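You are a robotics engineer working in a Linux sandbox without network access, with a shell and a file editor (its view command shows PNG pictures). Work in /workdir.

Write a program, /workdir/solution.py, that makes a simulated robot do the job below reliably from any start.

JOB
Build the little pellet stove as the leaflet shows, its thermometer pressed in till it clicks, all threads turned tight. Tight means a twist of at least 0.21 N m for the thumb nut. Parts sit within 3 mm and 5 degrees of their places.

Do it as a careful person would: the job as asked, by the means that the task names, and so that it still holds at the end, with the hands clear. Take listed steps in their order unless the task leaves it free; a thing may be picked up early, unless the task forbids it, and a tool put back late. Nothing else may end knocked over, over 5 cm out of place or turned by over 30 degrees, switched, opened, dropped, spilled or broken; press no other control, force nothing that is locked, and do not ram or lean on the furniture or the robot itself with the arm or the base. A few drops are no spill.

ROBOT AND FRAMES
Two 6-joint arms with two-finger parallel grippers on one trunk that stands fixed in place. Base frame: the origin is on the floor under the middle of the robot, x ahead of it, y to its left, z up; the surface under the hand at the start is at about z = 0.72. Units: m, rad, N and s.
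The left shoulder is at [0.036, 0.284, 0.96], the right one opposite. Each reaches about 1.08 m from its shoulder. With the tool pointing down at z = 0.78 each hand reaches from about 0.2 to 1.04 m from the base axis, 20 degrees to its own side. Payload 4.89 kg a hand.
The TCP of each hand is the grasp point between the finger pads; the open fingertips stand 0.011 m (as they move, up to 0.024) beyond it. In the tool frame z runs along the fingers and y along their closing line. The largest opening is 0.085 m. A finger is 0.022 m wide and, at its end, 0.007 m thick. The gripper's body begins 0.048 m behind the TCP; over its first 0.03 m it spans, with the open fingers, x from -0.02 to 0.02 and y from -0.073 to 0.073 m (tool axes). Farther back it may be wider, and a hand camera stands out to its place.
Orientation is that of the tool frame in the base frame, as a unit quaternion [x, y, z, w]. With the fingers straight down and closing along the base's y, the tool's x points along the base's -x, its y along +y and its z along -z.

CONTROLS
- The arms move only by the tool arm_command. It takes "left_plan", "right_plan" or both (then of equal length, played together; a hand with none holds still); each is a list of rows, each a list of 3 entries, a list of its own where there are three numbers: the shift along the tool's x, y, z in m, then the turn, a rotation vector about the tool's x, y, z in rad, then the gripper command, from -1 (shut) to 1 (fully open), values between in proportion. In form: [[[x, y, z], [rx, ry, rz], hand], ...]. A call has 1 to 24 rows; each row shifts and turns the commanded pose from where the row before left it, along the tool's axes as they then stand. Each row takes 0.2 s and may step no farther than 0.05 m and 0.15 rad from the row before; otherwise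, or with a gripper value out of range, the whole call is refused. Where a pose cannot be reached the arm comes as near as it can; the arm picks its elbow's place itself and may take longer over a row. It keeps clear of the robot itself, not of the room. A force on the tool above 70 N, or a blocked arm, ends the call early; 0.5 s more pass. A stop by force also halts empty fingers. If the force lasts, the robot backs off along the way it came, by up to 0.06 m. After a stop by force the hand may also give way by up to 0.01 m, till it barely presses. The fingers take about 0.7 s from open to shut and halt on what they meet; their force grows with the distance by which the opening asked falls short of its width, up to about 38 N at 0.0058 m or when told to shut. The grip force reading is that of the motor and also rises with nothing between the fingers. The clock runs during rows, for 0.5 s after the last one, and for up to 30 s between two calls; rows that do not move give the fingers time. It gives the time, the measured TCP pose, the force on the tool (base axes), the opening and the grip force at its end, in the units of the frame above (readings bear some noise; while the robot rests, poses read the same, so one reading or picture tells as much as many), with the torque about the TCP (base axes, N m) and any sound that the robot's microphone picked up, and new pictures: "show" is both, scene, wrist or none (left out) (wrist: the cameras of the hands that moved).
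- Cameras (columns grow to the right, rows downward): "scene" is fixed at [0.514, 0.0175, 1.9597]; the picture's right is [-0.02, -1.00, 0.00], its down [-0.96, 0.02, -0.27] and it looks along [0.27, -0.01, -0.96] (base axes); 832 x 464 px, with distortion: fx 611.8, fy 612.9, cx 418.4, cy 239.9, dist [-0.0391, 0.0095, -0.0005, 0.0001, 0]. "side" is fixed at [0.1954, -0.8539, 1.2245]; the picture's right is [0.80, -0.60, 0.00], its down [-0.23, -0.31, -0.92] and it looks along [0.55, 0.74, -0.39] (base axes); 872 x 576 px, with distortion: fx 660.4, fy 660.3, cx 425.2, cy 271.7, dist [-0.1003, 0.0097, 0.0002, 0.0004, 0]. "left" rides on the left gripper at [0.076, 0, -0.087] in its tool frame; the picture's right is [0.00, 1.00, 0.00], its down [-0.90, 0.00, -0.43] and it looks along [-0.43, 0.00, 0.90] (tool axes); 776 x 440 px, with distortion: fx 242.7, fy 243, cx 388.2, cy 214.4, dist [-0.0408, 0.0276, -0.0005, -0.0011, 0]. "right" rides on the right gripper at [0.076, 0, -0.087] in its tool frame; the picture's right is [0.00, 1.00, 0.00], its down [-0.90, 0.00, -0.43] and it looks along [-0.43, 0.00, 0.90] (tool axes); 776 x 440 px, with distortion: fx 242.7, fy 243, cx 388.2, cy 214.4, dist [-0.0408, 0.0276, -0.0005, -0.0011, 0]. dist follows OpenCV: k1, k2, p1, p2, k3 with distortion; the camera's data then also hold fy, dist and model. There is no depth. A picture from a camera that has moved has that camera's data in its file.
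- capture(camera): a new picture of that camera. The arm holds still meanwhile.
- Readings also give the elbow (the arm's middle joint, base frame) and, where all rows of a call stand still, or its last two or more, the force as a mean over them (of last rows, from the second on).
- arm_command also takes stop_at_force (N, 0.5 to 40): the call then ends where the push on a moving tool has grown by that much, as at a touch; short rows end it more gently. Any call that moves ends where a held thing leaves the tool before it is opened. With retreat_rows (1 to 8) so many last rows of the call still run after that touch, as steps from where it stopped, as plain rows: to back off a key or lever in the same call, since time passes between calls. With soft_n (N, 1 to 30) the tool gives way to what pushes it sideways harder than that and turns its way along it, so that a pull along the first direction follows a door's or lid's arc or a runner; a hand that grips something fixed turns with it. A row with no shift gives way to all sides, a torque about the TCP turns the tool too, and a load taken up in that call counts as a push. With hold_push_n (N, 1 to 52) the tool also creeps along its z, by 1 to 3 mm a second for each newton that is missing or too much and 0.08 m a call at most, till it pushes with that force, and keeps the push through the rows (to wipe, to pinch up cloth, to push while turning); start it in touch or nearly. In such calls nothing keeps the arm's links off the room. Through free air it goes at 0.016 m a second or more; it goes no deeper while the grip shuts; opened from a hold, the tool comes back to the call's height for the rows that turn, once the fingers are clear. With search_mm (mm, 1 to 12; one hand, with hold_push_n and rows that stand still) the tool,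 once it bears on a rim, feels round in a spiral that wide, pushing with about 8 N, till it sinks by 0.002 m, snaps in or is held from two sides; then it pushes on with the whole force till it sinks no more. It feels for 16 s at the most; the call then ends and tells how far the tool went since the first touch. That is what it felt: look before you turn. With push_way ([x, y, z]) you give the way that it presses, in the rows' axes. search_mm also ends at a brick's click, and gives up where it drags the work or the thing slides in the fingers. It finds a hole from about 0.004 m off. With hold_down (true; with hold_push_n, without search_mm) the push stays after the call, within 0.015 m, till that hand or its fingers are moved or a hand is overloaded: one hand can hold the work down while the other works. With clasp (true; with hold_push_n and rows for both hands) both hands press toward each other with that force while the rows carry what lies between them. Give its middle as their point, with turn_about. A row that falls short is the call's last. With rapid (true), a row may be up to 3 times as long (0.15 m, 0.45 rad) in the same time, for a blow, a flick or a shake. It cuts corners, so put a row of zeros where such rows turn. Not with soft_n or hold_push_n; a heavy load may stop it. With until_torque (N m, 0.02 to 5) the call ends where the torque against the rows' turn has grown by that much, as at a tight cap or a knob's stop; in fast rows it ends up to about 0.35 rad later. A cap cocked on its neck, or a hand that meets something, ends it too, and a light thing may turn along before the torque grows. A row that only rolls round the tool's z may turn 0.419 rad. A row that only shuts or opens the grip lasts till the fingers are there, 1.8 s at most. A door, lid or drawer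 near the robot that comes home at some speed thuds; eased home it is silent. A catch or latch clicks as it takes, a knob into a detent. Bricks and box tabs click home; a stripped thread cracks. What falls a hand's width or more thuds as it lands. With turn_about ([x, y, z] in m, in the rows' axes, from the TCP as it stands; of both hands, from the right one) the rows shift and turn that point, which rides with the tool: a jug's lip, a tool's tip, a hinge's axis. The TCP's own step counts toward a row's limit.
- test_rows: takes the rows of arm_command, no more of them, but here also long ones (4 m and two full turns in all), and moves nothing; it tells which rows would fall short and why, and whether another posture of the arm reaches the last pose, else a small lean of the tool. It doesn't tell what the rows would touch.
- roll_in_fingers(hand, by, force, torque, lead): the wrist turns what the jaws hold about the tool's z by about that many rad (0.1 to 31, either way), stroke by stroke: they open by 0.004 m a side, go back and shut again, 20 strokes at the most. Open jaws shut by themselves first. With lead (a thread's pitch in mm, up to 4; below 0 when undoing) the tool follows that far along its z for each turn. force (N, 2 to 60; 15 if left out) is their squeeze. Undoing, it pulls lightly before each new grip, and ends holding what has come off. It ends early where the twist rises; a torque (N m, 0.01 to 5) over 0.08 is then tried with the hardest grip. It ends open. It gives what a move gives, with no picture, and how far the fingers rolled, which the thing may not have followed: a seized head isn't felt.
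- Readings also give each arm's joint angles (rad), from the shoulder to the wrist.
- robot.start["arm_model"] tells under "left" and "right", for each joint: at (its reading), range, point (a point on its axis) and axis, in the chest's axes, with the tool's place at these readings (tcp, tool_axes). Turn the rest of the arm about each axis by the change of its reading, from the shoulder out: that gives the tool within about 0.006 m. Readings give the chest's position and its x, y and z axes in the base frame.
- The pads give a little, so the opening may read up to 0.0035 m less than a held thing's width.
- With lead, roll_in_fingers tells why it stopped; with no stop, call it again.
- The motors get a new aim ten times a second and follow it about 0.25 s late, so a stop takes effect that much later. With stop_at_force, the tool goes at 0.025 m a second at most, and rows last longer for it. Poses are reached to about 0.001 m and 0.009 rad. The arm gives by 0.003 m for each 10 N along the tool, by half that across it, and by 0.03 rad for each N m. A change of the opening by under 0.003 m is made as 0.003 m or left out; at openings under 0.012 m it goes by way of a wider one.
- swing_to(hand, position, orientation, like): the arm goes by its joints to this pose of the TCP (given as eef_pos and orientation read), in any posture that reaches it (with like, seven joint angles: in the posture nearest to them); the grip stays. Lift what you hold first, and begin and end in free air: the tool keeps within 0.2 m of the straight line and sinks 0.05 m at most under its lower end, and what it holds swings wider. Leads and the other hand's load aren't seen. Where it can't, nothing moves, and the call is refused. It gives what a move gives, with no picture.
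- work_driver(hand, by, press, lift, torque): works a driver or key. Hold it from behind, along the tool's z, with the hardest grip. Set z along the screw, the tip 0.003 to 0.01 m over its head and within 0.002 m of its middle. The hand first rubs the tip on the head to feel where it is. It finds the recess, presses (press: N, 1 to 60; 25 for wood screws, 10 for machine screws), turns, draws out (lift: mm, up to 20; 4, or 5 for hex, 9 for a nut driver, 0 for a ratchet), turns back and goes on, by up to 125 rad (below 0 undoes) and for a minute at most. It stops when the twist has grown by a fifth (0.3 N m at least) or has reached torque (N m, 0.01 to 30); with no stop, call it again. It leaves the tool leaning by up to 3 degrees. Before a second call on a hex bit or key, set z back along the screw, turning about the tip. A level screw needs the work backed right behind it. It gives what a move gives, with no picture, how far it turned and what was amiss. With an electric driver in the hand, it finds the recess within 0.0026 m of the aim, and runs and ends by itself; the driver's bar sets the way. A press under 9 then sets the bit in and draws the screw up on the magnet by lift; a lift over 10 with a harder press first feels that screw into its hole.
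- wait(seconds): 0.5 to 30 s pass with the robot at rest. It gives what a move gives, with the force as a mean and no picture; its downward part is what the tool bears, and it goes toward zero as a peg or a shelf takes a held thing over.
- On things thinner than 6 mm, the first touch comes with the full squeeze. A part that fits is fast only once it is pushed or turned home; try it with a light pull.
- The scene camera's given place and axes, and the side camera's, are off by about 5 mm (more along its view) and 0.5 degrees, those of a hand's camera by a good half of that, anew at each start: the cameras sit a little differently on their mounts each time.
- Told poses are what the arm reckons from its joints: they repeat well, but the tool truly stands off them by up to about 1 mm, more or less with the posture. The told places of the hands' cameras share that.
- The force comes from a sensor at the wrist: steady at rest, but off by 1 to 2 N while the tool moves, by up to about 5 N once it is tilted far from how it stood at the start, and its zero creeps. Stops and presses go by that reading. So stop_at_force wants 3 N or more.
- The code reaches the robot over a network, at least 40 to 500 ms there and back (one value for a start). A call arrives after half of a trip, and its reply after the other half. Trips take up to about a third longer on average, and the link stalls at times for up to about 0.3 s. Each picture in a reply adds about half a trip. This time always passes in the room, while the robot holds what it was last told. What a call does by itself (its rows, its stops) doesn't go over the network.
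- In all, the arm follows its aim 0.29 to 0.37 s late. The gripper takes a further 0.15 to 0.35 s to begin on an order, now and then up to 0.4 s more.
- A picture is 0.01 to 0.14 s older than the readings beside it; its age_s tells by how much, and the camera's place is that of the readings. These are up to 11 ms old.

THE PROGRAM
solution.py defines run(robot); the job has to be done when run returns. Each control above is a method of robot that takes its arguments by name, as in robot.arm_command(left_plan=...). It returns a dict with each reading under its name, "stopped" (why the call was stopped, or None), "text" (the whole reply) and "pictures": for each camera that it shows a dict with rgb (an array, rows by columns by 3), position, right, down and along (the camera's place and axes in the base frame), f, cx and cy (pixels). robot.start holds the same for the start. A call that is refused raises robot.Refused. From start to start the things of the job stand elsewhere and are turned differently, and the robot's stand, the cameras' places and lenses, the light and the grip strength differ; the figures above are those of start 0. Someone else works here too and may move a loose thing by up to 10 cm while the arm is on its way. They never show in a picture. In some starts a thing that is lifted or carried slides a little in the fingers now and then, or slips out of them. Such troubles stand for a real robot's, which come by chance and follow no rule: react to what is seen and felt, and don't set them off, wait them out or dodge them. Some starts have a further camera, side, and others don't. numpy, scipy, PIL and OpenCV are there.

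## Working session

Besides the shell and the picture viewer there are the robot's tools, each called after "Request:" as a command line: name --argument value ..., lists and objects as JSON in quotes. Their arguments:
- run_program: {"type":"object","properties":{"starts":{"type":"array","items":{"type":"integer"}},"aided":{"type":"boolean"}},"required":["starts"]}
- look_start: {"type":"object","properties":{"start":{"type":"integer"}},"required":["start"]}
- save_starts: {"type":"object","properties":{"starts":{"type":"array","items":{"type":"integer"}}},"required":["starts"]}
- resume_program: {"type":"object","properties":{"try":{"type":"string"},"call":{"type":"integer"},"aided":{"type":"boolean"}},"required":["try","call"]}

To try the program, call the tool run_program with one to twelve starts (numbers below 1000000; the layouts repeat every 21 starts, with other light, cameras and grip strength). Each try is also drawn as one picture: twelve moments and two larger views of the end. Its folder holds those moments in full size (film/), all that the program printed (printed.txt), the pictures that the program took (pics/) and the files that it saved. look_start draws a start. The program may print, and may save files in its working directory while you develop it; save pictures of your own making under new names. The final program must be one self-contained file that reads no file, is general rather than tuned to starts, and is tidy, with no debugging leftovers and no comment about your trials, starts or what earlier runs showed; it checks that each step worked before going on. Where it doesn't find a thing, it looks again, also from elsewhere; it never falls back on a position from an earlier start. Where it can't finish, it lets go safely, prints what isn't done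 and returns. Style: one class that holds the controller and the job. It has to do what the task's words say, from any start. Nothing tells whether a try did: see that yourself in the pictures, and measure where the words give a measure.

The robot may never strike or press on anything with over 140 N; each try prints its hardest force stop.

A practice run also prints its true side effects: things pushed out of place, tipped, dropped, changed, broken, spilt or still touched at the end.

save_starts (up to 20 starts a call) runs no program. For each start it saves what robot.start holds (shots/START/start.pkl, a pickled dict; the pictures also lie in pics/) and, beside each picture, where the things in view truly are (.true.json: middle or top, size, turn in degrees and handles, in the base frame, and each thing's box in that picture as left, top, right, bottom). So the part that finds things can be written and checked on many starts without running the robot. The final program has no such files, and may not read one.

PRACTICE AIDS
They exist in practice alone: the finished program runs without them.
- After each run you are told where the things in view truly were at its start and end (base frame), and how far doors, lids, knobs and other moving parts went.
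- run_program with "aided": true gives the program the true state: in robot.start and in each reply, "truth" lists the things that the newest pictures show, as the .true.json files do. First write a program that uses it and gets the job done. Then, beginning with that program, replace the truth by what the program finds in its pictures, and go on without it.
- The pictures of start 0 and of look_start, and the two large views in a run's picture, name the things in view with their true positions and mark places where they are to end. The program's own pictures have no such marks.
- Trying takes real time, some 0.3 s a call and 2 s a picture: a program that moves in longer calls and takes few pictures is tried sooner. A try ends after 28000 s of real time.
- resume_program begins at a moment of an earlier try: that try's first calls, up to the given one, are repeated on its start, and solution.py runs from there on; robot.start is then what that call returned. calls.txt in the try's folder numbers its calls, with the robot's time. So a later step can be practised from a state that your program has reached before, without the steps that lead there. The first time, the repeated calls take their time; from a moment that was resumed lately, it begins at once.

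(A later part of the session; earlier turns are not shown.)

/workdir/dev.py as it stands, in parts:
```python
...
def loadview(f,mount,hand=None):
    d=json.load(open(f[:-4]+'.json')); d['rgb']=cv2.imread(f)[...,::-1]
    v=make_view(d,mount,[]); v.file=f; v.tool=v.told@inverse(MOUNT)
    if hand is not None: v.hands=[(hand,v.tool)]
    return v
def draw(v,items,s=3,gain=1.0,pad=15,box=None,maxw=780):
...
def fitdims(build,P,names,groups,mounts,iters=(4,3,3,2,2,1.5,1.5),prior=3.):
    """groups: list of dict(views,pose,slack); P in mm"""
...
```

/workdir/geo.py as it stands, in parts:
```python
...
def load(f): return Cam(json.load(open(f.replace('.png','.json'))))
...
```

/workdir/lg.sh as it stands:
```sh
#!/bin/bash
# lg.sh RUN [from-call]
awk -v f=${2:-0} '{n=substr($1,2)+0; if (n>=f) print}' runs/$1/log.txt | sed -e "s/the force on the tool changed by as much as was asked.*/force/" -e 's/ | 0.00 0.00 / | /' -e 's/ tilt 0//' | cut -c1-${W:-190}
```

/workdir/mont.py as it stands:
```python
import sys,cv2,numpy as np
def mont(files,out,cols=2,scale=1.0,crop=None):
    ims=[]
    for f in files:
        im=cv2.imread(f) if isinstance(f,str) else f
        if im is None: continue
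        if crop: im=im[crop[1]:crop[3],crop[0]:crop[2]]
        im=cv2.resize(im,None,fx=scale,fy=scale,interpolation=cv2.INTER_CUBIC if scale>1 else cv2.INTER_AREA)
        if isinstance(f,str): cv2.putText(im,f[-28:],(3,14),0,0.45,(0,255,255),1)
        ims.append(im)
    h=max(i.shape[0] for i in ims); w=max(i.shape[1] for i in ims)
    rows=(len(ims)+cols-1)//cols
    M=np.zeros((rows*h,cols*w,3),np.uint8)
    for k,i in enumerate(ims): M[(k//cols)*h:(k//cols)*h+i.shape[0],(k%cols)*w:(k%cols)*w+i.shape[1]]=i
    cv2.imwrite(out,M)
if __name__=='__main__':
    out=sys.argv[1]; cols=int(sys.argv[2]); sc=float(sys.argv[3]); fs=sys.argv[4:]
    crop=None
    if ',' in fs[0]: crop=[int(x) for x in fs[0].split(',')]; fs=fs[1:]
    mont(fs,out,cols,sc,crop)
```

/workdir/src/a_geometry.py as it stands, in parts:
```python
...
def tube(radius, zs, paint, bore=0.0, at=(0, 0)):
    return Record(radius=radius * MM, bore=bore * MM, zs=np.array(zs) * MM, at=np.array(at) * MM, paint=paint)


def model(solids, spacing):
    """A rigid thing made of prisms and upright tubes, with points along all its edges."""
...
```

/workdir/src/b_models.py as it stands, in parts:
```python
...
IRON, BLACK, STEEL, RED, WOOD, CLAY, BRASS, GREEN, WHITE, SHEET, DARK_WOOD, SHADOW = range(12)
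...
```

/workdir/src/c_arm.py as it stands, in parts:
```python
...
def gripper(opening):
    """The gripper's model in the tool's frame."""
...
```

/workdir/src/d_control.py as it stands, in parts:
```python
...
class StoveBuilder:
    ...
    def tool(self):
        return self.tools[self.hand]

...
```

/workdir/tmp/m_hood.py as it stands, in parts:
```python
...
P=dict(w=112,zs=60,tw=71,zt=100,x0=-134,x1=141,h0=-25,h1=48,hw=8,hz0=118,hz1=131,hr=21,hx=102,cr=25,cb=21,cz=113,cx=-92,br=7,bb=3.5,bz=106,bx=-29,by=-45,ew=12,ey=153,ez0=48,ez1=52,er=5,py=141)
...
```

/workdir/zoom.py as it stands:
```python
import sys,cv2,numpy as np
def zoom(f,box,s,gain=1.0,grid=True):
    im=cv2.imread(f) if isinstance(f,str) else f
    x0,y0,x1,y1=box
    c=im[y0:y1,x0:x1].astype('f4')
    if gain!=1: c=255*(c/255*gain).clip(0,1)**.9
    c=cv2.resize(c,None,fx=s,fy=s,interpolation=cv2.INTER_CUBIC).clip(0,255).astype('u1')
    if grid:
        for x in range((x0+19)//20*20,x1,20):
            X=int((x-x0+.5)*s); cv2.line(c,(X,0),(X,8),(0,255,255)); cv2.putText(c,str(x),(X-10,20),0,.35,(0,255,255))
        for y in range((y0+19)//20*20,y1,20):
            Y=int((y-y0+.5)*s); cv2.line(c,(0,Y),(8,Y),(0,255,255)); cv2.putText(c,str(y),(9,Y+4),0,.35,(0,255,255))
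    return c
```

View /workdir/start0/pics/000_scene.png

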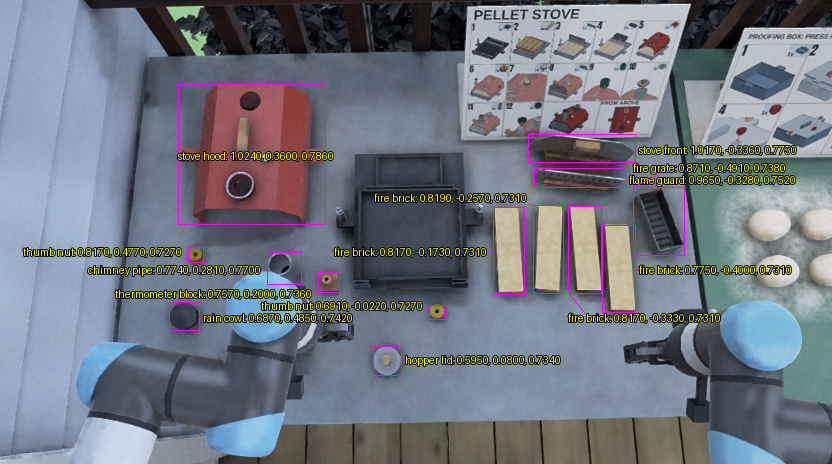

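View /workdir/start0/pics/000_side.png

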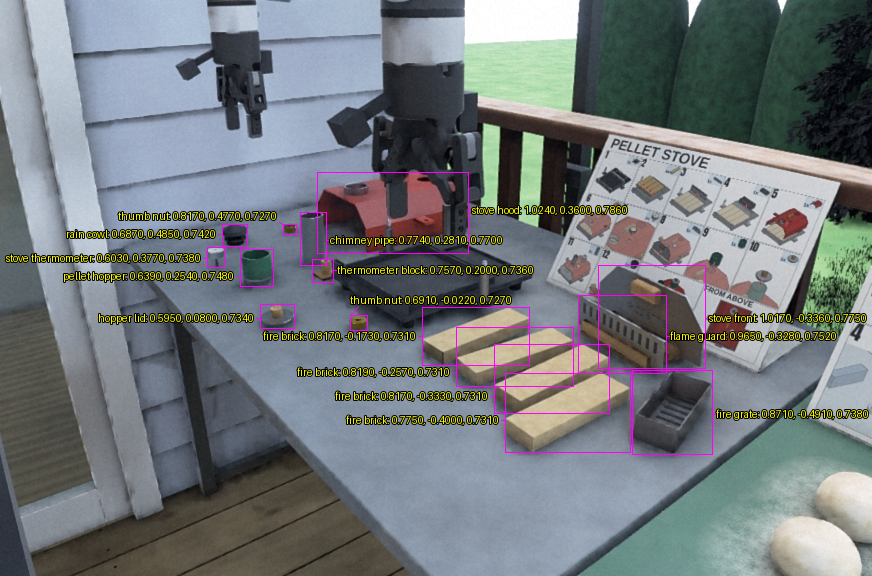

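```bash
cd /workdir; cat tmp/z2.py; W=220 ./lg.sh 020_start38 | head -120; W=220 ./lg.sh 021_start38 | head -50
```

```text
def tell(b,f,st):
    LOG(f, b.misfit(st,b.load.pose)[0]*1e3 if b.load else '', POSE(inverse(b.t0)@b.tool), b.force, b.reply[b.hand+'_moment'], [l[:90] for l in b.reply['text'].splitlines() if not l.startswith(('left','right','chest'))])
def truth(b):
    LOG('TRUTH',[(t['name'],t['centre'],t['tilt']) for t in DEV.truth if t['name'] in ('chimney pipe','stove hood','rain cowl')])
def run(robot):
    b = LOAD(robot, '/workdir/runs/020_start38/state_257.pkl')
    st = STEPS[13]; b.t0=b.tool; p0=b.load.pose
    for kw in (dict(hold_push_n=12,soft_n=2),dict(hold_push_n=25,search_mm=3),dict(hold_push_n=20,soft_n=1)):
        LOG(kw)
        for k in range(1 if 'search_mm' in kw else 3):
            try: b.stand(10,**kw); tell(b,k,st)
            except robot.Refused as e: LOG(e)
        b.check_hold(b.look()); truth(b)
        if kw['hold_push_n']==20: break
        b.move(shifted(b.tool,Z*0.022),0.002); tell(b,'out',st); b.sight(st)
        b.settle(shifted(b.seat_of(st),Z*.018)@frame(turn=Z*yaw_of(inverse(b.seat_of(st))@p0))); b.lower(st); b.t0=b.tool
    thing=b.load
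    b.release(b.held_width+RELEASE); b.back_off(); b.check_seat(thing,st); truth(b); SAVE(b,'free')
    b.set_fingers(0.036)
    t=b.tool.copy(); t[:3,3]=carry(b.seat_of(st),Z*(0.1+fingertip(0.036)))
    b.move(shifted(t,Z*0.03)); b.move(shifted(t,Z*-0.002),0.0015,stop_at_force=4); b.t0=t; tell(b,0,st)
    for f in (10,20,30,40):
        b.stand(8,hold_push_n=f,soft_n=2); tell(b,f,st)
    b.back_off(); b.set_fingers(0.06); b.check_seat(thing,st); truth(b)
    SAVE(b,'pressed')
[205] take thermometer left lean 7 open 0.064
[207]   find thermometer 0.76 of [0.76] (529.2 511.7 720.0 | -0.00 -0.00 -137.54) err [ 0.2 -0.3  0.6] yaw 134.0
[207] take thermometer left lean 7 open 0.064
[209]   find thermometer 0.76 of [0.76] (529.4 511.4 720.0 | -0.00 -0.00 -137.54) err [ 0.4 -0.6  0.6] yaw 134.0
[212]   last look 0.62 (-0.7 -0.4 0.0 | -4.00) tool (-0.9 -0.2 -0.1 | -0.30 -0.04 0.08)
[213]   width 0.0339
[214] == checkpoint held t 703.9 real 20
[217]   hold 0.89 (0.1 0.2 0.1 | 0.00 0.01 0.00) 0.90 (0.3 0.2 0.0 | 0.00 0.96 0.00) F [ 0. -1.  1.]
[217]   parent hood 0.84 (-0.3 0.1 -0.0 | 0.10)
[219]   hold 0.90 (0.1 -0.0 0.0 | 0.00 -0.00 -0.00) 0.88 (0.1 0.0 0.1 | 0.00 -0.25 0.00) F [ 0.4 -1.5  1. ]
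[219]   parent hood 0.8 (-0.0 -0.0 0.0 | 0.04)
[220]     miss (0.0 -0.2 -0.1 | -0.04 -0.10 0.11)
[221]    * arm_command {'stop_at_force': 4} stopped in row 12 (left hand): force
[221]   lowered 17.6 F [ 1.5 -1.6  0.7] M [0.19, 0.06, 0.0] [ 0.49   0.109 17.565]
[222]   hold 0.88 (0.2 0.2 0.2 | 0.00) 0.89 (0.1 0.3 0.3 | 0.00 -0.03 0.00) F [ 1.1 -1.3  0.3]
[222]   before release [ 0.45  -0.233 17.375] 0.2
[222] == checkpoint on t 721.1 real 45
[223] 5 17.4 [ 0.3 -0.6  4.1] [0.18, 0.15, 0.0] ['time: 723.0']
[224] 5 17.4 [ 0.4 -0.6  4.1] [0.16, 0.15, -0.01] ['time: 724.7']
[225] 10 17.2 [-1.2  2.1  8.6] [0.28, 0.13, 0.0] ['time: 726.5']
[226] 10 17.2 [-1.8  2.  10.2] [0.33, 0.12, 0.01] ['time: 728.2']
[227] 15 16.5 [-2.3  2.9 13.5] [0.25, 0.16, 0.0] ['time: 730.0']
[228] 15 10.2 [-2.1  3.3 10.1] [0.22, 0.22, -0.02] ['time: 731.7']
[229] 20 9.5 [-4.3  3.8 19.5] [0.26, 0.2, 0.0] ['time: 733.4']
[230] 20 9.5 [-4.2  3.7 19.3] [0.24, 0.2, -0.01] ['time: 735.2']
[231]   hold 0.76 (0.3 -0.3 0.1 | -0.00 -0.01 -0.00) 0.90 (0.6 -0.3 -0.8 | -0.00 -2.02 -0.00) F [-4.   3.7 19.5]
[234]   parent hood 0.85 (-0.0 0.2 0.0 | 0.00)
[234]   seat thermometer 0.86 0.72 [ 1.345 -0.21  11.785] 2.3 err [0.2 0.  1.7] tilt 3 yaw -88.0
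[234] == checkpoint free t 741.6 real 77
[237]    * arm_command {'stop_at_force': 4} stopped in row 18 (left hand): force
[237] nominal 0.8935279957279195
[237] 0 0.9049 [ 0.7 -1.6  1.6] [0.26, 0.13, -0.01] ['time: 749.3', "stopped in row 18 (left hand): force
[238] 10 0.9048 [-1.2 -0.2 10.1] [0.28, 0.17, 0.0] ['time: 751.6']
[239] 20 0.9046 [-3.3  2.7 20. ] [0.42, 0.28, 0.01] ['time: 754.0']
[240] 30 0.9036 [-7.6  4.4 29.3] [0.49, 0.45, 0.0] ['time: 756.3']
[241] 40 0.8959 [-13.1  10.2  39.1] [0.71, 0.63, -0.02] ['time: 758.7', 'heard: snap']
[242] 50 0.8956 [-17.6  12.7  47.5] [0.9, 0.78, -0.02] ['time: 761.0']
[245]   parent hood 0.84 (0.0 -0.1 -0.0 | -0.00)
[245]   seat thermometer 0.88 0.67 [ 2.162 -1.21   6.675] 0.0 err [ 1.6 -1.4  4.6] tilt 1 yaw -88.0
[245] == checkpoint pressed t 766.0 real 111
[245] take chimney left lean 0 open 0.076
[247]   find chimney 0.77 of [0.77] (434.0 326.5 720.0 | -0.54) err [1.  0.5 0. ] yaw -80.0
[250]   last look 0.71 (0.2 -0.2 0.0 | 0.00) tool (-0.0 0.0 -0.6 | 0.34 -0.35 0.03)
[251]   width 0.0451
[252] == checkpoint held t 782.5 real 125
[254]   hold 0.76 (-0.1 0.1 -0.1 | 0.00 0.01 -0.00) 0.78 (0.1 0.2 -0.4 | 0.00 0.01 -0.00) F [ 0.2 -1.1 -0.7]
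[254]   parent hood 0.7 (0.2 -0.1 0.0 | 0.01)
[256]     miss (0.2 0.2 0.2 | -0.34 -0.03 0.10)
[257]    * arm_command {'stop_at_force': 4} stopped in row 8 (left hand): force
[257]   lowered 13.8 F [ 1.  -0.5  1.9] M [0.08, 0.01, 0.01] [ 1.103 -0.091 13.847]
[257] == checkpoint on t 793.4 real 139
[258] 5 13.7 [ 0.9 -0.3  5.3] [0.11, 0.02, 0.01] ['time: 795.7']
[259] 5 13.8 [ 3.1 -0.4  3.7] [0.09, -0.06, 0.0] ['time: 798.0']
[260] 10 13.6 [ 0.8 -0.4  8. ] [0.16, 0.12, 0.01] ['time: 800.4']
[261] 10 13.6 [ 3.1 -0.4  7.7] [0.14, 0.08, 0.02] ['time: 802.7']
[262] 15 10.6 [ 2.6 -1.6 13.1] [0.11, 0.01, -0.03] ['time: 805.1']
[263] 15 9.6 [ 0.9 -0.7 13.8] [0.24, -0.2, -0.02] ['time: 807.4']
[264] 20 8.1 [ 1.1 -2.6 18.3] [0.3, -0.09, -0.01] ['time: 809.8']
[265] 25 1.6 [ 2.5 -0.6 19.9] [0.31, 0.16, -0.03] ['time: 812.1']
[266]   hold 0.75 (0.0 0.1 0.1 | 0.00 -0.01 -0.00) 0.75 (0.9 0.1 -0.6 | 0.00 0.80 -0.00) F [ 0.3 -0.9 19.3]
[269]   parent hood 0.78 (0.4 -0.2 0.0 | -0.03)
[269]   seat chimney 0.9 0.17 [1.621 0.058 1.118] 0.5 err [ 1.3 -0.2 -0.5] yaw -94.0
[269] == checkpoint free t 819.0 real 181
[269] take cowl left lean 22 open 0.084
[271]   find cowl 0.36 of [0.36] (632.9 617.5 720.0 | -0.54) err [-0.  -1.5  0.5] yaw -41.0
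[271]   find cowl 0.40 of [0.4  0.13 0.21] (632.3 618.1 720.0 | -0.54) err [-0.7 -0.9  0.5] yaw -41.0
[271] take cowl left lean 22 open 0.084
[273]   find cowl 0.47 of [0.47] (632.5 617.9 720.0 | -0.54) err [-0.5 -1.1  0.5] yaw -41.0
[276]   last look 0.39 (0.2 -0.6 0.0 | 0.00) tool (0.3 0.4 0.1 | 0.24 -0.08 0.16)
[277]   width 0.054
[278] == checkpoint held t 841.5 real 201
[280]   hold 0.35 (-0.3 -0.0 -0.0 | -0.00 0.02 0.00) 0.41 (-1.0 0.1 1.0 | -0.00 0.10 0.00) F [-0.1 -1.3  0.3]
[280]   parent chimney 0.82 (-1.0 0.6 -0.1 | 0.00)
[283]     miss (0.6 -0.1 -0.4 | -0.08 0.04 0.09)
[284]    * arm_command {'stop_at_force': 4} stopped in row 15 (left hand): force
[284]   lowered 1.5 F [-1.2 -0.7  1.3] M [0.03, 0.03, 0.01] [-0.62  -0.251  1.531]
[284] == checkpoint on t 856.4 real 218
[285] 5 1.6 [-2.4 -0.5  3.8] [0.01, 0.11, 0.01] ['time: 858.7']
[286] 10 1.7 [-3.1 -0.4  9.2] [-0.03, 0.19, -0.01] ['time: 861.0']
[287] 15 1.2 [-1.6  0.3 14.5] [-0.1, 0.13, -0.02] ['time: 863.4']
[288]   hold 0.34 (-0.1 0.0 0.0 | 0.00 0.01 -0.00) 0.41 (-0.8 0.1 0.4 | -0.00 2.16 0.00) F [-1.6  0.3 14.7]
[291]   parent chimney 0.27 (0.3 0.1 0.0 | -0.00)
[291]   seat cowl 0.69 0.86 [ 3.569 -1.463 -0.165] 2.1 err [ 1.  -0.6 -1.3] tilt 2 yaw -130.0
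[291] == checkpoint free t 870.2 real 246
[257] {'hold_push_n': 12, 'soft_n': 2}
[258] 0 [ 2.091 -0.518 10.848] (-0.5 -0.1 2.6 | 0.08 -0.24 -0.11) [ 2.3 -0.1  9.3] [0.11, 0.19, -0.04] ['time: 796.5']
[259] 1 [ 2.09  -0.618 10.548] (-0.6 -0.1 2.9 | 0.08 -0.24 -0.11) [ 1.9 -0.2 10.2] [0.16, 0.16, -0.03] ['time: 799.3']
[260] 2 [ 2.09  -0.618 10.448] (-0.6 -0.1 3.0 | 0.08 -0.24 -0.11) [ 1.3  0.2 12.2] [0.14, 0.15, -0.03] ['time: 802.0']
[261]   hold 0.76 (0.2 0.0 0.1 | -0.00 -0.08 -0.00) 0.78 (1.4 -0.0 -0.9 | -0.00 0.56 0.00) F [ 1.6  0.  12.3]
[261] TRUTH [('stove hood', [0.739, 0.081, 0.816], 0), ('chimney pipe', [0.645, 0.081, 0.911], 0), ('rain cowl', [0.633, 0.619, 0.742], 0)]
[262] out [ 0.617 -0.614 26.04 ] (0.4 -0.6 -12.7 | 0.11 -0.02 -0.11) [-0.7 -0.7 -0.7] [0.12, -0.09, -0.02] ['time: 806.8']
[263]   hold 0.66 (0.0 0.1 0.1 | 0.00 -0.05 0.00) 0.82 (0.7 -0.0 -0.3 | -0.01 -0.57 -0.00) F [-0.2 -1.  -0.7]
[263]   parent hood 0.7 (0.0 -0.2 0.0 | 0.01)
[265]     miss (0.1 -0.4 0.1 | 0.16 -0.04 -0.00)
[266]    * arm_command {'stop_at_force': 4} stopped in row 7 (left hand): force
[266]   lowered 13.7 F [ 0.7 -0.8  2.4] M [0.14, 0.01, 0.01] [ 0.178 -0.13  13.677]
[266] {'hold_push_n': 25, 'search_mm': 3}
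[267]    * arm_command {'hold_push_n': 25, 'search_mm': 3} stopped in row 10 (left hand): it sank and bears again, or is held from two sides; the commanded pose is now the measured one ["left joints allow a turn about th
[267] 0 [ 0.526  0.167 -0.407] (-1.4 1.4 14.1 | 0.66 0.61 -0.69) [ 1.3 -1.4  2.9] [0.26, 0.19, -0.01] ['time: 820.7', 'the left tool went since the first touch: [0.0013, 0.0012, -0.0141]', 'stopped in row 10 (left hand):
[268]   hold 0.68 (-0.1 -0.1 -0.1 | -0.00 -0.04 -0.00) 0.85 (-0.9 -0.1 0.5 | -0.00 -1.84 -0.00) F [ 1.4 -1.5  0. ]
[268] TRUTH [('stove hood', [0.739, 0.081, 0.816], 0), ('chimney pipe', [0.645, 0.081, 0.9], 0), ('rain cowl', [0.633, 0.619, 0.742], 0)]
[269] out [ 4.526 -1.1   20.537] (-2.0 1.4 -7.4 | 0.68 0.72 -0.69) [ 0.4 -0.9  0.4] [0.15, 0.06, -0.01] ['time: 825.4']
[270]   hold 0.75 (-0.1 0.2 -0.0 | 0.01 0.00 0.00) 0.80 (0.9 0.2 -0.8 | -0.01 1.41 -0.00) F [ 0.6 -0.8  0. ]
[270]   parent hood 0.72 (0.1 0.0 0.0 | -0.01)
[273]     miss (0.5 0.0 0.0 | -0.19 -0.08 0.12)
[274]    * arm_command {'stop_at_force': 4} stopped in row 7 (left hand): force
[274]   lowered 14.7 F [ 0.  -0.9  1.5] M [0.13, 0.02, -0.01] [-0.474  0.172 14.71 ]
[274] {'hold_push_n': 20, 'soft_n': 1}
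[275] 0 [ 1.119 -0.405 13.643] (-3.7 1.1 0.9 | 0.73 1.17 0.13) [ 4.7 -1.  18.4] [0.03, 0.09, 0.02] ['time: 835.1']
[276] 1 [ 2.093 -0.597 13.146] (-4.7 1.3 1.4 | 0.84 1.16 0.24) [ 3.8  0.1 19. ] [0.06, 0.23, -0.01] ['time: 837.8']
[277] 2 [ 3.344 -0.676 12.552] (-5.9 2.0 1.9 | 1.07 1.13 0.13) [ 3.4 -1.6 18.2] [-0.01, 0.22, 0.0] ['time: 840.5']
[278]   hold 0.45 (-0.1 0.1 -0.2 | 0.00 -0.00 0.00) 0.70 (0.5 -0.0 -1.1 | 0.01 4.91 0.00) F [ 4.3 -1.9 18.3]
[278] TRUTH [('stove hood', [0.739, 0.081, 0.816], 0), ('chimney pipe', [0.645, 0.081, 0.914], 6), ('rain cowl', [0.633, 0.619, 0.742], 0)]
[281]   parent hood 0.81 (-0.2 -0.2 0.0 | -0.02)
[281]   seat chimney 0.16 0.2 [-1.05   1.539 16.998] 9.6 err [-4.2  0.8  6.7] tilt 16 yaw -97.0
[281] TRUTH [('stove hood', [0.739, 0.081, 0.816], 0), ('chimney pipe', [0.656, 0.081, 0.91], 16), ('rain cowl', [0.633, 0.619, 0.742], 0)]
[281] == checkpoint free t 847.5 real 209
[284]    * arm_command {'stop_at_force': 4} stopped in row 17 (left hand): force
[284] 0  (0.6 -0.9 -11.6 | -0.11 0.01 -0.00) [0.8 0.  1.7] [0.07, 0.01, -0.01] ['time: 854.8', 'stopped in row 17 (left hand): force
[285] 10  (-0.0 0.5 -10.5 | -0.77 -0.59 -0.14) [-0.1  1.6 10.1] [0.27, -0.04, 0.02] ['time: 857.1']
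[286] 20  (1.8 3.8 -6.9 | -3.41 -1.52 -0.80) [-0.5  4.  16.7] [0.4, -0.23, 0.03] ['time: 859.5']
[287] 30  (1.6 11.6 -1.5 | -8.23 -2.15 -1.05) [ 2.8  6.9 26.2] [0.59, -0.17, 0.0] ['time: 861.8']
[288] 40  (1.9 13.6 0.3 | -10.11 -4.68 -0.16) [-0.8 -3.7 40.1] [0.29, -0.26, -0.18] ['time: 864.1']
[289]    * arm_command {} stopped in row 5 (left hand): the held thing left the tool; the commanded pose is now the measured one ["left joints allow a turn about the tool's z of: [3.142, -2.793]", 'stopped in row 5 (left
[291]   parent hood 0.74 (0.0 -0.0 0.0 | 0.00)
[291]   seat chimney 0.28 0.36 [ 0.282  2.637 19.676] 4.4 err [-10.   -1.   12.9] tilt 19 yaw -97.0
[291] TRUTH [('stove hood', [0.739, 0.081, 0.816], 0), ('chimney pipe', [0.658, 0.086, 0.907], 19), ('rain cowl', [0.633, 0.619, 0.742], 0)]
[291] == checkpoint pressed t 867.9 real 232
```

```bash
cd /workdir; W=200 ./lg.sh 017_start38 | grep -E "checkpoint|SETB"; W=200 ./lg.sh 017_start7 | tail -30; ls runs/020_start38 runs/020_start38/pics | head -80; cat truth.py; cat tmp/det.py
```

```text
[8] == checkpoint survey t 23.8 real 66
[8] == checkpoint near t 23.8 real 71
[25] == checkpoint calibrated t 92.4 real 115
[42] == checkpoint step 0 brick t 131.5 real 146
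[61] == checkpoint step 1 brick t 170.0 real 178
[79] == checkpoint step 2 brick t 204.4 real 207
[97] == checkpoint step 3 brick t 240.2 real 239
[118] == checkpoint step 4 guard t 298.9 real 308
[162] == checkpoint step 5 grate t 429.3 real 445
[184] == checkpoint step 6 hood t 482.2 real 490
[62] search thermometer
[64]   find thermometer 0.82 of [0.82 0.53 0.4 ] (633.7 86.9 720.0 | 0.01) err [-2.3  1.9  0.3] yaw 163.0
[64] take thermometer left lean 0 open 0.064
[66]   find thermometer 0.35 of [0.35] (636.0 84.9 720.0 | 0.01) err [-0.  -0.1  0.3] yaw 163.0
[66]   find thermometer 0.35 of [0.35] (635.0 85.9 720.0 | 0.01) err [-1.   0.9  0.3] yaw 163.0
[66]   find thermometer 0.35 of [0.35] (635.0 85.9 720.0 | 0.01) err [-1.   0.9  0.3] yaw 163.0
[66] search thermometer
[68]   find thermometer 0.82 of [0.82 0.52 0.4 ] (633.7 86.9 720.0 | 0.01) err [-2.3  1.9  0.3] yaw 163.0
[68] take thermometer left lean 0 open 0.064
[70]   find thermometer 0.34 of [0.34] (634.9 86.8 720.0 | 0.01) err [-1.1  1.8  0.3] yaw 163.0
[70]   find thermometer 0.37 of [0.37] (635.7 85.2 720.0 | 0.01) err [-0.2  0.2  0.3] yaw 163.0
[70]   find thermometer 0.37 of [0.37] (635.7 85.2 720.0 | 0.01) err [-0.2  0.2  0.3] yaw 163.0
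[70] search thermometer
[72]   find thermometer 0.82 of [0.82 0.52 0.48] (633.7 86.9 720.0 | 0.01) err [-2.3  1.9  0.3] yaw 163.0
[72] take thermometer left lean 0 open 0.064
[74]   find thermometer 0.31 of [0.31] (635.2 85.7 720.0 | 0.01) err [-0.8  0.7  0.3] yaw 163.0
[74]   find thermometer 0.32 of [0.32] (635.3 85.6 720.0 | 0.01) err [-0.7  0.6  0.3] yaw 163.0
[74]   find thermometer 0.32 of [0.32 0.1 ] (635.3 85.6 720.0 | 0.01) err [-0.7  0.6  0.3] yaw 163.0
[74] search thermometer
[76]   find thermometer 0.81 of [0.81 0.52 0.48] (633.7 86.9 720.0 | 0.01) err [-2.3  1.9  0.3] yaw 163.0
[76] take thermometer left lean 0 open 0.064
[78]   find thermometer 0.29 of [0.29] (635.6 85.3 720.0 | 0.01) err [-0.4  0.3  0.3] yaw 163.0
[78]   find thermometer 0.29 of [0.29] (635.9 85.3 720.0 | 0.01) err [-0.1  0.3  0.3] yaw 163.0
[78]   find thermometer 0.29 of [0.29] (635.9 85.3 720.0 | 0.01) err [-0.1  0.3  0.3] yaw 163.0
[78] search thermometer
[80]   find thermometer 0.81 of [0.81 0.52 0.39] (633.7 86.9 720.0 | 0.01) err [-2.3  1.9  0.3] yaw 163.0
[80] take thermometer left lean 0 open 0.064
[82]   find thermometer 0.35 of [0.35] (634.8 86.1 720.0 | 0.01) err [-1.2  1.1  0.3] yaw 163.0
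[82]   find thermometer 0.34 of [0.34] (635.2 85.7 720.0 | 0.01) err [-0.8  0.7  0.3] yaw 163.0
[82]   find thermometer 0.34 of [0.34] (635.2 85.7 720.0 | 0.01) err [-0.8  0.7  0.3] yaw 163.0
runs/020_start38:
calls.txt
film
film.png
log.txt
pics
printed.txt
solution.py
state_214.pkl
state_222.pkl
state_234.pkl
state_245.pkl
state_252.pkl
state_257.pkl
state_269.pkl
state_278.pkl
state_284.pkl
state_291.pkl

runs/020_start38/pics:
247_left.json
247_left.png
250_left.json
250_left.png
252_left.json
252_left.png
255_left.json
255_left.png
260_left.json
260_left.png
262_left.json
262_left.png
266_left.json
266_left.png
275_left.json
275_left.png
278_left.json
278_left.png
290_left.json
290_left.png
292_left.json
292_left.png
295_left.json
295_left.png
299_left.json
299_left.png
312_left.json
312_left.png
315_left.json
315_left.png
317_left.json
317_left.png
319_left.json
319_left.png
322_left.json
322_left.png
327_left.json
327_left.png
335_left.json
335_left.png
338_left.json
338_left.png
import json,glob
def truth(i):
    out=[];seen=set()
    for f in glob.glob(f'/workdir/shots/{i}/pics/*.true.json'):
        for t in json.load(open(f))['things']:
            k=(t['name'],tuple(t['centre']))
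            if k not in seen: seen.add(k); out.append(t)
    return out
import numpy as np
STAND={12:None,15:(.807,.3),17:(.607,.25)}
def stand(i):
    if i%21==12: return (0,0,0)
    i%=21
    for t in truth(i):
        if t['name']=='thermometer block': return (*t['centre'][:2],np.radians(t['yaw']+90))
    for j in(i+21,i+42,i+63):
        for t in truth(j):
            if t['name']=='thermometer block': return (*t['centre'][:2],np.radians(t['yaw']+90))
    return (*STAND[i],0.)
import sys; sys.path.insert(0,'/workdir'); sys.path.insert(0,'/workdir/tmp')
from dev import *
from truth import *
from colours import tpose,NAME
TURNS=dict(base=1,hood=1,rack=2,stand=4,brick=2,guard=2,grate=2,front=1); TURNS['full rack']=1
kinds=sys.argv[1].split(',')
for i in map(int,sys.argv[2:]):
    v=loadview(sorted(glob.glob(f'/workdir/runs/00[89]_start{i}/pics/*_scene.png'))[-1],newmount())
    S=flat(*stand(i)) if i%21!=12 else flat(.6,-.4,-.8)
    g=carry(S,np.random.default_rng(0).uniform((-.28,-.77,0),(.54,.43,0),(2000,3))); v.grey=np.median(shades(v,g[in_sight(v,g)]),0)
    T=[tpose(t) for t in truth(i) if t['name'] in NAME]
    T+=[('full rack',P@frame((.031,0,0))) for k,P in T if k=='guard']
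    for k in kinds:
        sh=SHAPES[k]
        t0=time.time(); n=TURNS.get(k); ang=np.arange(0,2*np.pi/n,.07) if n else [0.]
        rest=frame((0,0,.006),-Y*.06) if k in('guard','front') else np.eye(4)
        C=propose(v,sh,rest,ang,S@frame((.13,-.17,0)),(.41,.6),6 if k=='brick' else 3); t1=time.time(); out=''
        for P in C:
            P,s=fit([v],sh,P,[.005,.005,0,0,0,.05 if n else 0],reaches=(5,4,3,2,1.5)); c=colour_match([v],sh,P)
            d=min([apart(P,Q) for kk,Q in T if kk==k],default=9)
            out+=f" {'*' if d<.025 else ' '}{s:.2f}x{c:.2f}"
            if k=='full rack': out+=f' {np.degrees(yaw_of(inverse(T[-1][1])@P)):.0f}'
            if k=='base': out+=f" {carry(inverse(S),P[:3,3])[:2].round(3)} {np.degrees(yaw_of(inverse(S)@P)):.1f}"
        print(f'{i} {k:8s}',out)
```

```bash
cd /workdir; P=runs/020_start38/pics; ./py mont.py tmp/a.png 3 1.6 238,130,538,400 $P/315_left.png $P/317_left.png $P/319_left.png $P/322_left.png $P/327_left.png $P/338_left.png; grep -h -A12 "rain cowl" shots/0/pics/000_scene.true.json | head -30
```

```text
{"time_s": 0.0, "things": [{"name": "fire brick", "centre": [0.817, -0.173, 0.731], "size": [0.05, 0.18, 0.022], "yaw": -90.0, "tilt": 0, "foot_top_z": [0.72, 0.742], "box": [493, 207, 524, 294]}, {"name": "fire brick", "centre": [0.819, -0.257, 0.731], "size": [0.05, 0.18, 0.022], "yaw": -96.0, "tilt": 0, "foot_top_z": [0.72, 0.742], "box": [533, 205, 563, 293]}, {"name": "fire brick", "centre": [0.817, -0.333, 0.731], "size": [0.05, 0.18, 0.022], "yaw": -90.0, "tilt": 0, "foot_top_z": [0.72, 0.742], "box": [568, 206, 601, 293]}, {"name": "fire brick", "centre": [0.775, -0.4, 0.731], "size": [0.05, 0.18, 0.022], "yaw": -91.0, "tilt": 0, "foot_top_z": [0.72, 0.742], "box": [602, 225, 635, 312]}, {"name": "flame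 guard", "centre": [0.965, -0.328, 0.752], "size": [0.18, 0.003, 0.052], "yaw": -98.0, "tilt": 3, "foot_top_z": [0.726, 0.778], "box": [534, 168, 625, 187]}, {"name": "stove front", "centre": [1.017, -0.336, 0.775], "size": [0.216, 0.019, 0.1], "yaw": -98.0, "tilt": 4, "foot_top_z": [0.725, 0.826], "box": [528, 134, 635, 162]}, {"name": "fire grate", "centre": [0.871, -0.491, 0.738], "size": [0.13, 0.056, 0.036], "yaw": 14.0, "tilt": 0, "foot_top_z": [0.72, 0.756], "box": [633, 187, 684, 255]}, {"name": "stove hood", "centre": [1.024, 0.36, 0.786], "size": [0.306, 0.275, 0.132], "yaw": -91.0, "tilt": 0, "foot_top_z": [0.72, 0.852], "box": [178, 84, 325, 224]}, {"name": "chimney pipe", "centre": [0.774, 0.281, 0.77], "size": [0.046, 0.046, 0.1], "yaw": -75.0, "tilt": 0, "foot_top_z": [0.72, 0.82], "box": [267, 252, 301, 284]}, {"name": "rain cowl", "centre": [0.687, 0.485, 0.742], "size": [0.054, 0.054, 0.045], "yaw": -160.0, "tilt": 0, "foot_top_z": [0.72, 0.765], "box": [169, 302, 199, 330]}, {"name": "pellet hopper", "centre": [0.639, 0.254, 0.748], "size": [0.056, 0.056, 0.057], "yaw": -155.0, "tilt": 0, "foot_top_z": [0.72, 0.777]}, {"name": "hopper lid", "centre": [0.595, 0.08, 0.734], "size": [0.056, 0.056, 0.028], "yaw": -39.0, "tilt": 0, "foot_top_z": [0.72, 0.748], "box": [373, 346, 401, 375]}, {"name": "thumb nut", "centre": [0.691, -0.022, 0.727], "size": [0.028, 0.028, 0.015], "yaw": 91.0, "tilt": 0, "foot_top_z": [0.72, 0.735], "box": [429, 305, 444, 319]}, {"name": "thumb nut", "centre": [0.817, 0.477, 0.727], "size": [0.028, 0.028, 0.015], "yaw": -96.0, "tilt": 0, "foot_top_z": [0.72, 0.735], "box": [188, 247, 203, 262]}, {"name": "stove thermometer", "centre": [0.603, 0.377, 0.738], "size": [0.034, 0.034, 0.037], "yaw": 145.0, "tilt": 0, "foot_top_z": [0.72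, 0.757]}, {"name": "thermometer block", "centre": [0.757, 0.2, 0.736], "size": [0.04, 0.04, 0.032], "yaw": -90.0, "tilt": 0, "foot_top_z": [0.72, 0.752], "box": [318, 272, 339, 292]}]}
```

View /workdir/tmp/a.png

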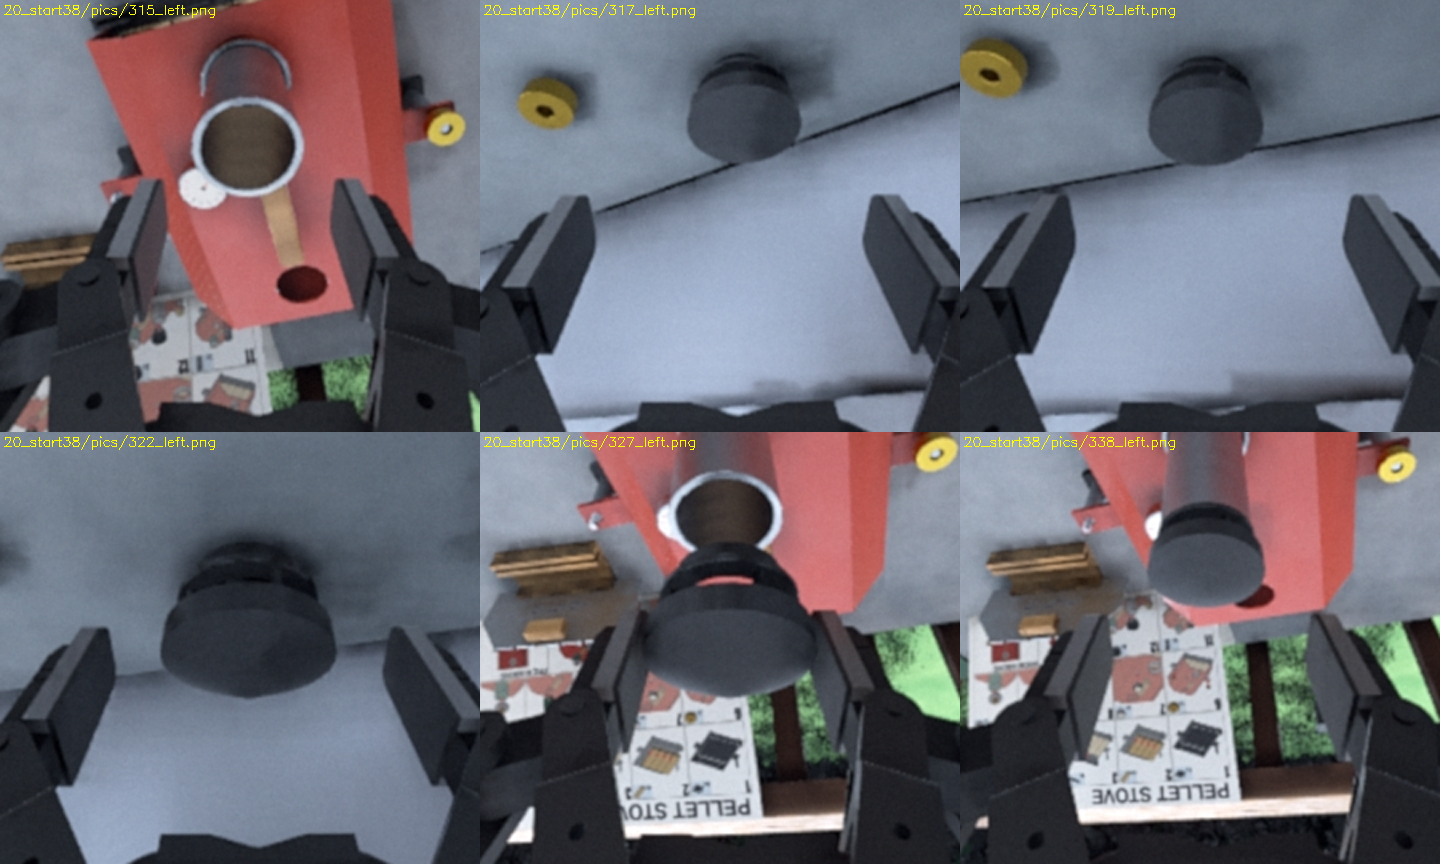

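```bash
cd /workdir; cat tmp/m_small.py | head -40; cat > tmp/m_cowl.py <<'E'
from dev import *
calls,d=pickle.load(open('runs/020_start38/state_278.pkl','rb'))
mo=d['mounts']['left']; P='runs/020_start38/pics/'
cowl=[t for t in d['things'] if t.name=='cowl'][0]
p0=d['taken_from']; print(p0[:3,3])
V=[loadview(P+f'{n}_left.png',mo,gripper(.084)) for n in (317,319,322)]
v4=loadview(P+'327_left.png',mo,gripper(.054)); p4=v4.tool@d['in_hand']
v5=loadview(P+'338_left.png',mo,gripper(.063)); 
c2,d2=pickle.load(open('runs/020_start38/state_291.pkl','rb')); p5=[t for t in d2['things'] if t.name=='cowl'][0].pose
def build(P): return model([tube(P['r0'], (0, P['z1']), IRON), tube(P['r1'], (P['z1'], P['z2']), IRON), tube(27, (P['z3'], P['z4']), IRON)],2)
P0=dict(r0=19,z1=12,r1=23.4,z2=14.5,z3=25,z4=35)
G=[dict(views=V,pose=p0,slack=[.002,.002,0,0,0,0]),dict(views=[v4],pose=p4,slack=[.002,.002,.001,.01,.01,0])]
sh=build(P0)
A=[draw(v,[(sh,p)],5,2.0) for v,p in ((V[1],p0),(V[2],p0),(v4,p4))]
Q=fitdims(build,P0,list(P0),G,[],iters=(3,3,2,2,1.5,1.5)); sh=build(Q)
A+=[draw(v,[(sh,p)],5,2.0) for v,p in ((V[1],G[0]['pose']),(V[2],G[0]['pose']),(v4,G[1]['pose']))]
mont(A,'tmp/a.png',3,.8)
E
./py tmp/m_cowl.py
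```

```text
import sys; sys.path.insert(0,'/workdir'); sys.path.insert(0,'/workdir/tmp')
from dev import *
from m_base import base
import m_hood
PB,poseB,mL=pickle.load(open('/workdir/tmp/base.pkl','rb')); H=hand_model(.085)
R5='/workdir/runs/005_start17/pics/%03d_%s.png'; R7='/workdir/runs/007_start17/pics/%03d_%s.png'
def L(R,k,h='left',w=.085): return loadview(R%(k,h),mL if h=='left' else mR,hand_model(w))
mR=newmount()
V=[L(R5,k,'right') for k in(148,154,159,163,176,182,0)]
print(fit(V,base(PB),poseB,[0]*6,calibrate=True,reaches=(5,4,3,2,1.5))[1],mR.fix[:3,3],np.degrees(turn_of(mR.fix)))
def N(P): return Record(**{k:v*MM for k,v in P.items()})
def therm(P): p=N(P); return model([tube(p.sr,(0,p.z0),STEEL),tube(p.r,(p.z0,.0365),STEEL),tube(p.dr,(.0365,.0367),WHITE)],.002)
def lid(P): p=N(P); return model([tube(p.pr,(0,p.z0),STEEL),tube(p.r,(p.z0,p.z1),STEEL),tube(p.kr,(p.z1,p.z2),WOOD)],.002)
def hopper(P): p=N(P); return model([tube(p.pr,(0,p.z0),STEEL,p.pb),tube(p.r,(p.z0,p.z1),STEEL,p.pb),tube(p.r,(p.z1,p.z2),GREEN,p.b)],.002)
def chim(P): p=N(P); return model([tube(p.r,(0,p.z),STEEL,p.b)],.002)
def cowl(P): p=N(P); return model([tube(p.pr,(0,p.z0),IRON),tube(p.fr,(p.z0,p.z1),IRON),tube(p.r,(p.z2,p.z3),IRON)],.002)
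def nut(P): p=N(P); return model([tube(p.r,(0,p.z),BRASS,p.b)],.002)
def block(P): p=N(P); return model([box(both(p.w),both(p.w),(0,p.z0),WOOD),tube(p.r,(p.z0,p.z),WOOD,p.b)],.002)
out=[]
for f,P,xy,tab,held,w,dz in (
 (therm,dict(sr=2.5,z0=24,r=17,dr=16),(.529,.511),[(R5,78),(R5,84),(R7,5),(R7,7)],(16,21,26),.034,.048),
 (lid,dict(pr=24,z0=7,r=28,z1=10,kr=9.3,z2=28),(.542,.394),[(R5,90),(R5,96),(R7,39),(R7,41)],(50,54,59),.0186,.039),
 (hopper,dict(pr=21,pb=18,z0=12,r=28,z1=16,z2=57,b=25),(.405,.225),[(R5,114),(R7,105),(R7,107)],(115,120,124),.056,.055),
 (chim,dict(r=23,z=100,b=20),(.433,.326),[(R5,125),(R7,136),(R7,138)],(147,151,156),.045,.1),
 (cowl,dict(pr=19,z0=12,fr=23,z1=14.5,r=27,z2=25,z3=30),(.633,.619),[(R5,142),(R5,68),(R7,167),(R7,169)],(178,182),.054,None),
 (nut,dict(r=14,z=15,b=4),(.557,.211),[(R5,102),(R5,108),(R7,72)],None,0,0),
 (block,dict(w=20,z0=4,r=8,z=32,b=3),(.607,.25),[(R5,12),(R5,108),(R7,72),(R5,25)],None,0,0)):
    G=[dict(views=[L(*a) for a in tab],pose=flat(*xy),slack=[.005,.005,0,0,0,0])]
    if held:
        v=L(R7,held[0],'left',w); pose=v.tool@inverse(L(R7,tab[-1][1]).tool)@flat(*xy)
        vs=[v]+[L(R7,k,'right') for k in held[1:]]
        for u in vs[1:]: u.hands.append(v.hands[0])
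        pose,_=fit(vs,f(P),pose,[.005,.005,.005,.05,.05,0],reaches=(6,5,4,3))
        G.append(dict(views=vs,pose=pose,slack=[.005,.005,.005,.05,.05,0]))
    print(f.__name__); P=fitdims(f,P,list(P),G,[],iters=(4,3,3,2,2,1.5,1.5))
    out+=[draw(G[0]['views'][-1],[(f(P),G[0]['pose'])],s=5,maxw=400,pad=8)]+([draw(G[1]['views'][1],[(f(P),G[1]['pose'])],s=5,maxw=400,pad=8,gain=1.4)] if held else [])
mont(out,'/workdir/tmp/a.png',4)
pickle.dump((mL,mR),open('/workdir/tmp/m17.pkl','wb'))
PH,poseH,_=pickle.load(open('/workdir/tmp/hood.pkl','rb')); PH.update(cr=27.5,cb=23.7,cz=114,bz=106,br=8)
fitdims(m_hood.hood,PH,['cr','cb','cz','cx','bz','br','bb','bx','by'],[dict(views=[L(R5,k) for k in(59,63,68,73)],pose=poseH,slack=[0]*6)],[],iters=(2,2,1.5,1.5))
[0.6325 0.6179 0.72  ]
n 869 share 0.636 mad 0.307
r0=18.45, z1=11.04, r1=23.74, z2=11.06, z3=23.42, z4=33.91
pose [0.6331 0.6187 0.72  ] [ 0.    0.   -0.54]
pose [0.6511 0.0812 0.977 ] [  0.42   0.27 -89.89]
```

View /workdir/tmp/a.png

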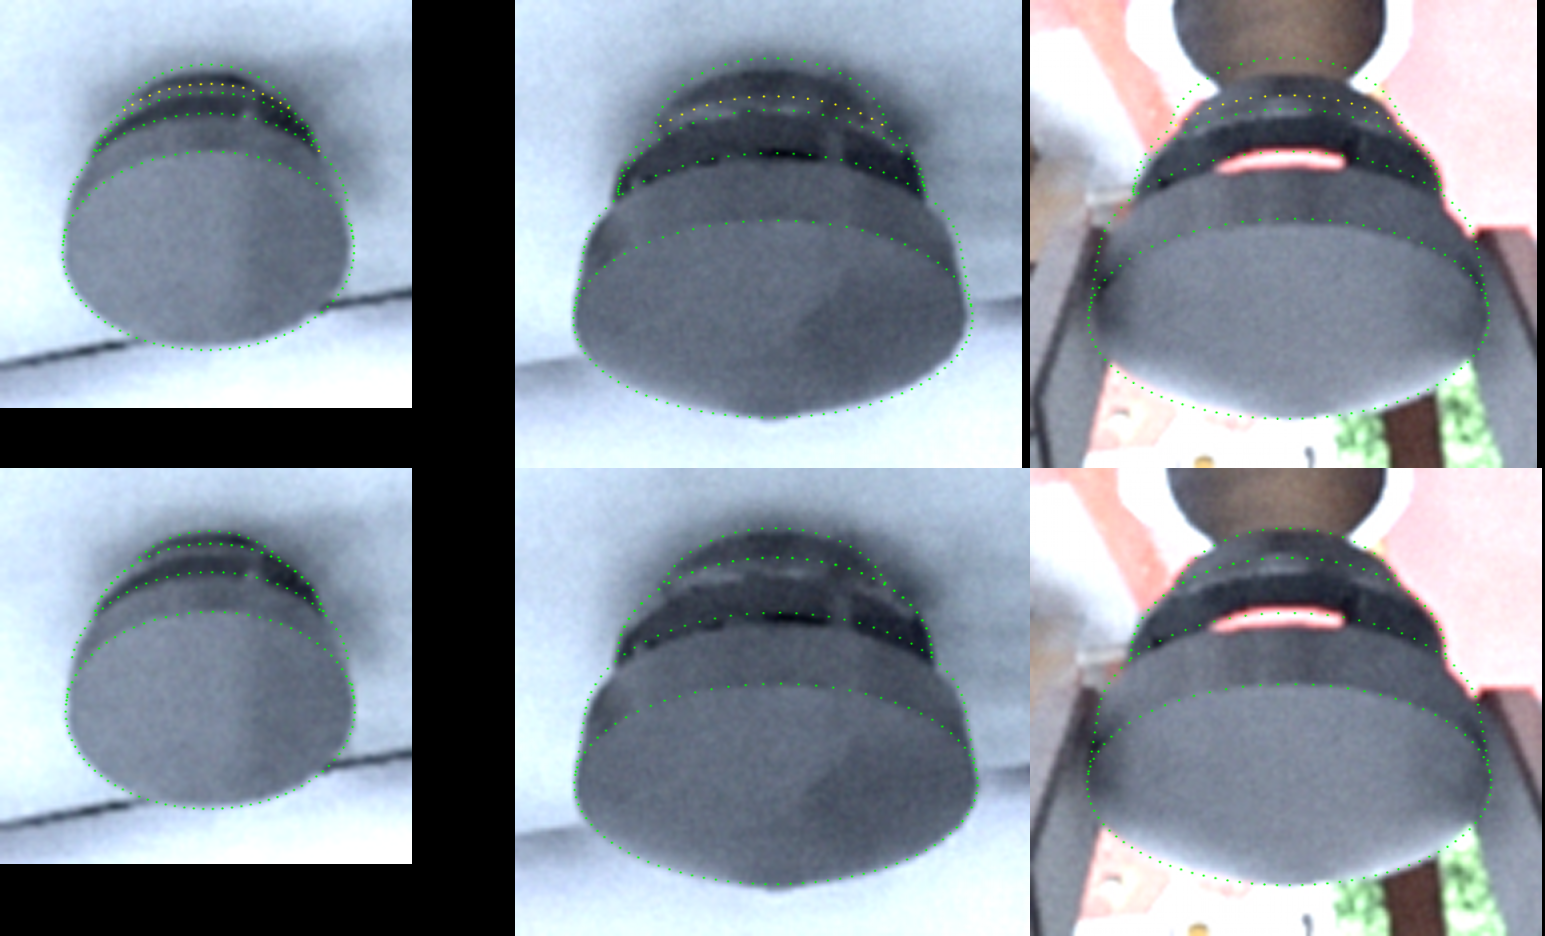

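```bash
cd /workdir; sed -i "s/tube(27, (P\['z3'\], P\['z4'\]), IRON)\]/tube(P['r1']-.1,(P['z2'],P['z2']+.2),BLACK), tube(27, (P['z3'], P['z4']), IRON)]/; s/^P0=.*/P0=dict(r0=18,z1=12,r1=23.2,z2=14.5,z3=26,z4=34.5)/; s/iters=(3,3,2,2,1.5,1.5)/iters=(2,2,1.5,1.5,1.5)/" tmp/m_cowl.py; ./py tmp/m_cowl.py
```

```text
[0.6325 0.6179 0.72  ]
n 1120 share 0.761 mad 0.34
r0=18.36, z1=11.54, r1=24.08, z2=14.75, z3=25.11, z4=33.99
pose [0.6331 0.6187 0.72  ] [ 0.    0.   -0.54]
pose [0.6504 0.081  0.9769] [ -0.1    0.59 -89.89]
```

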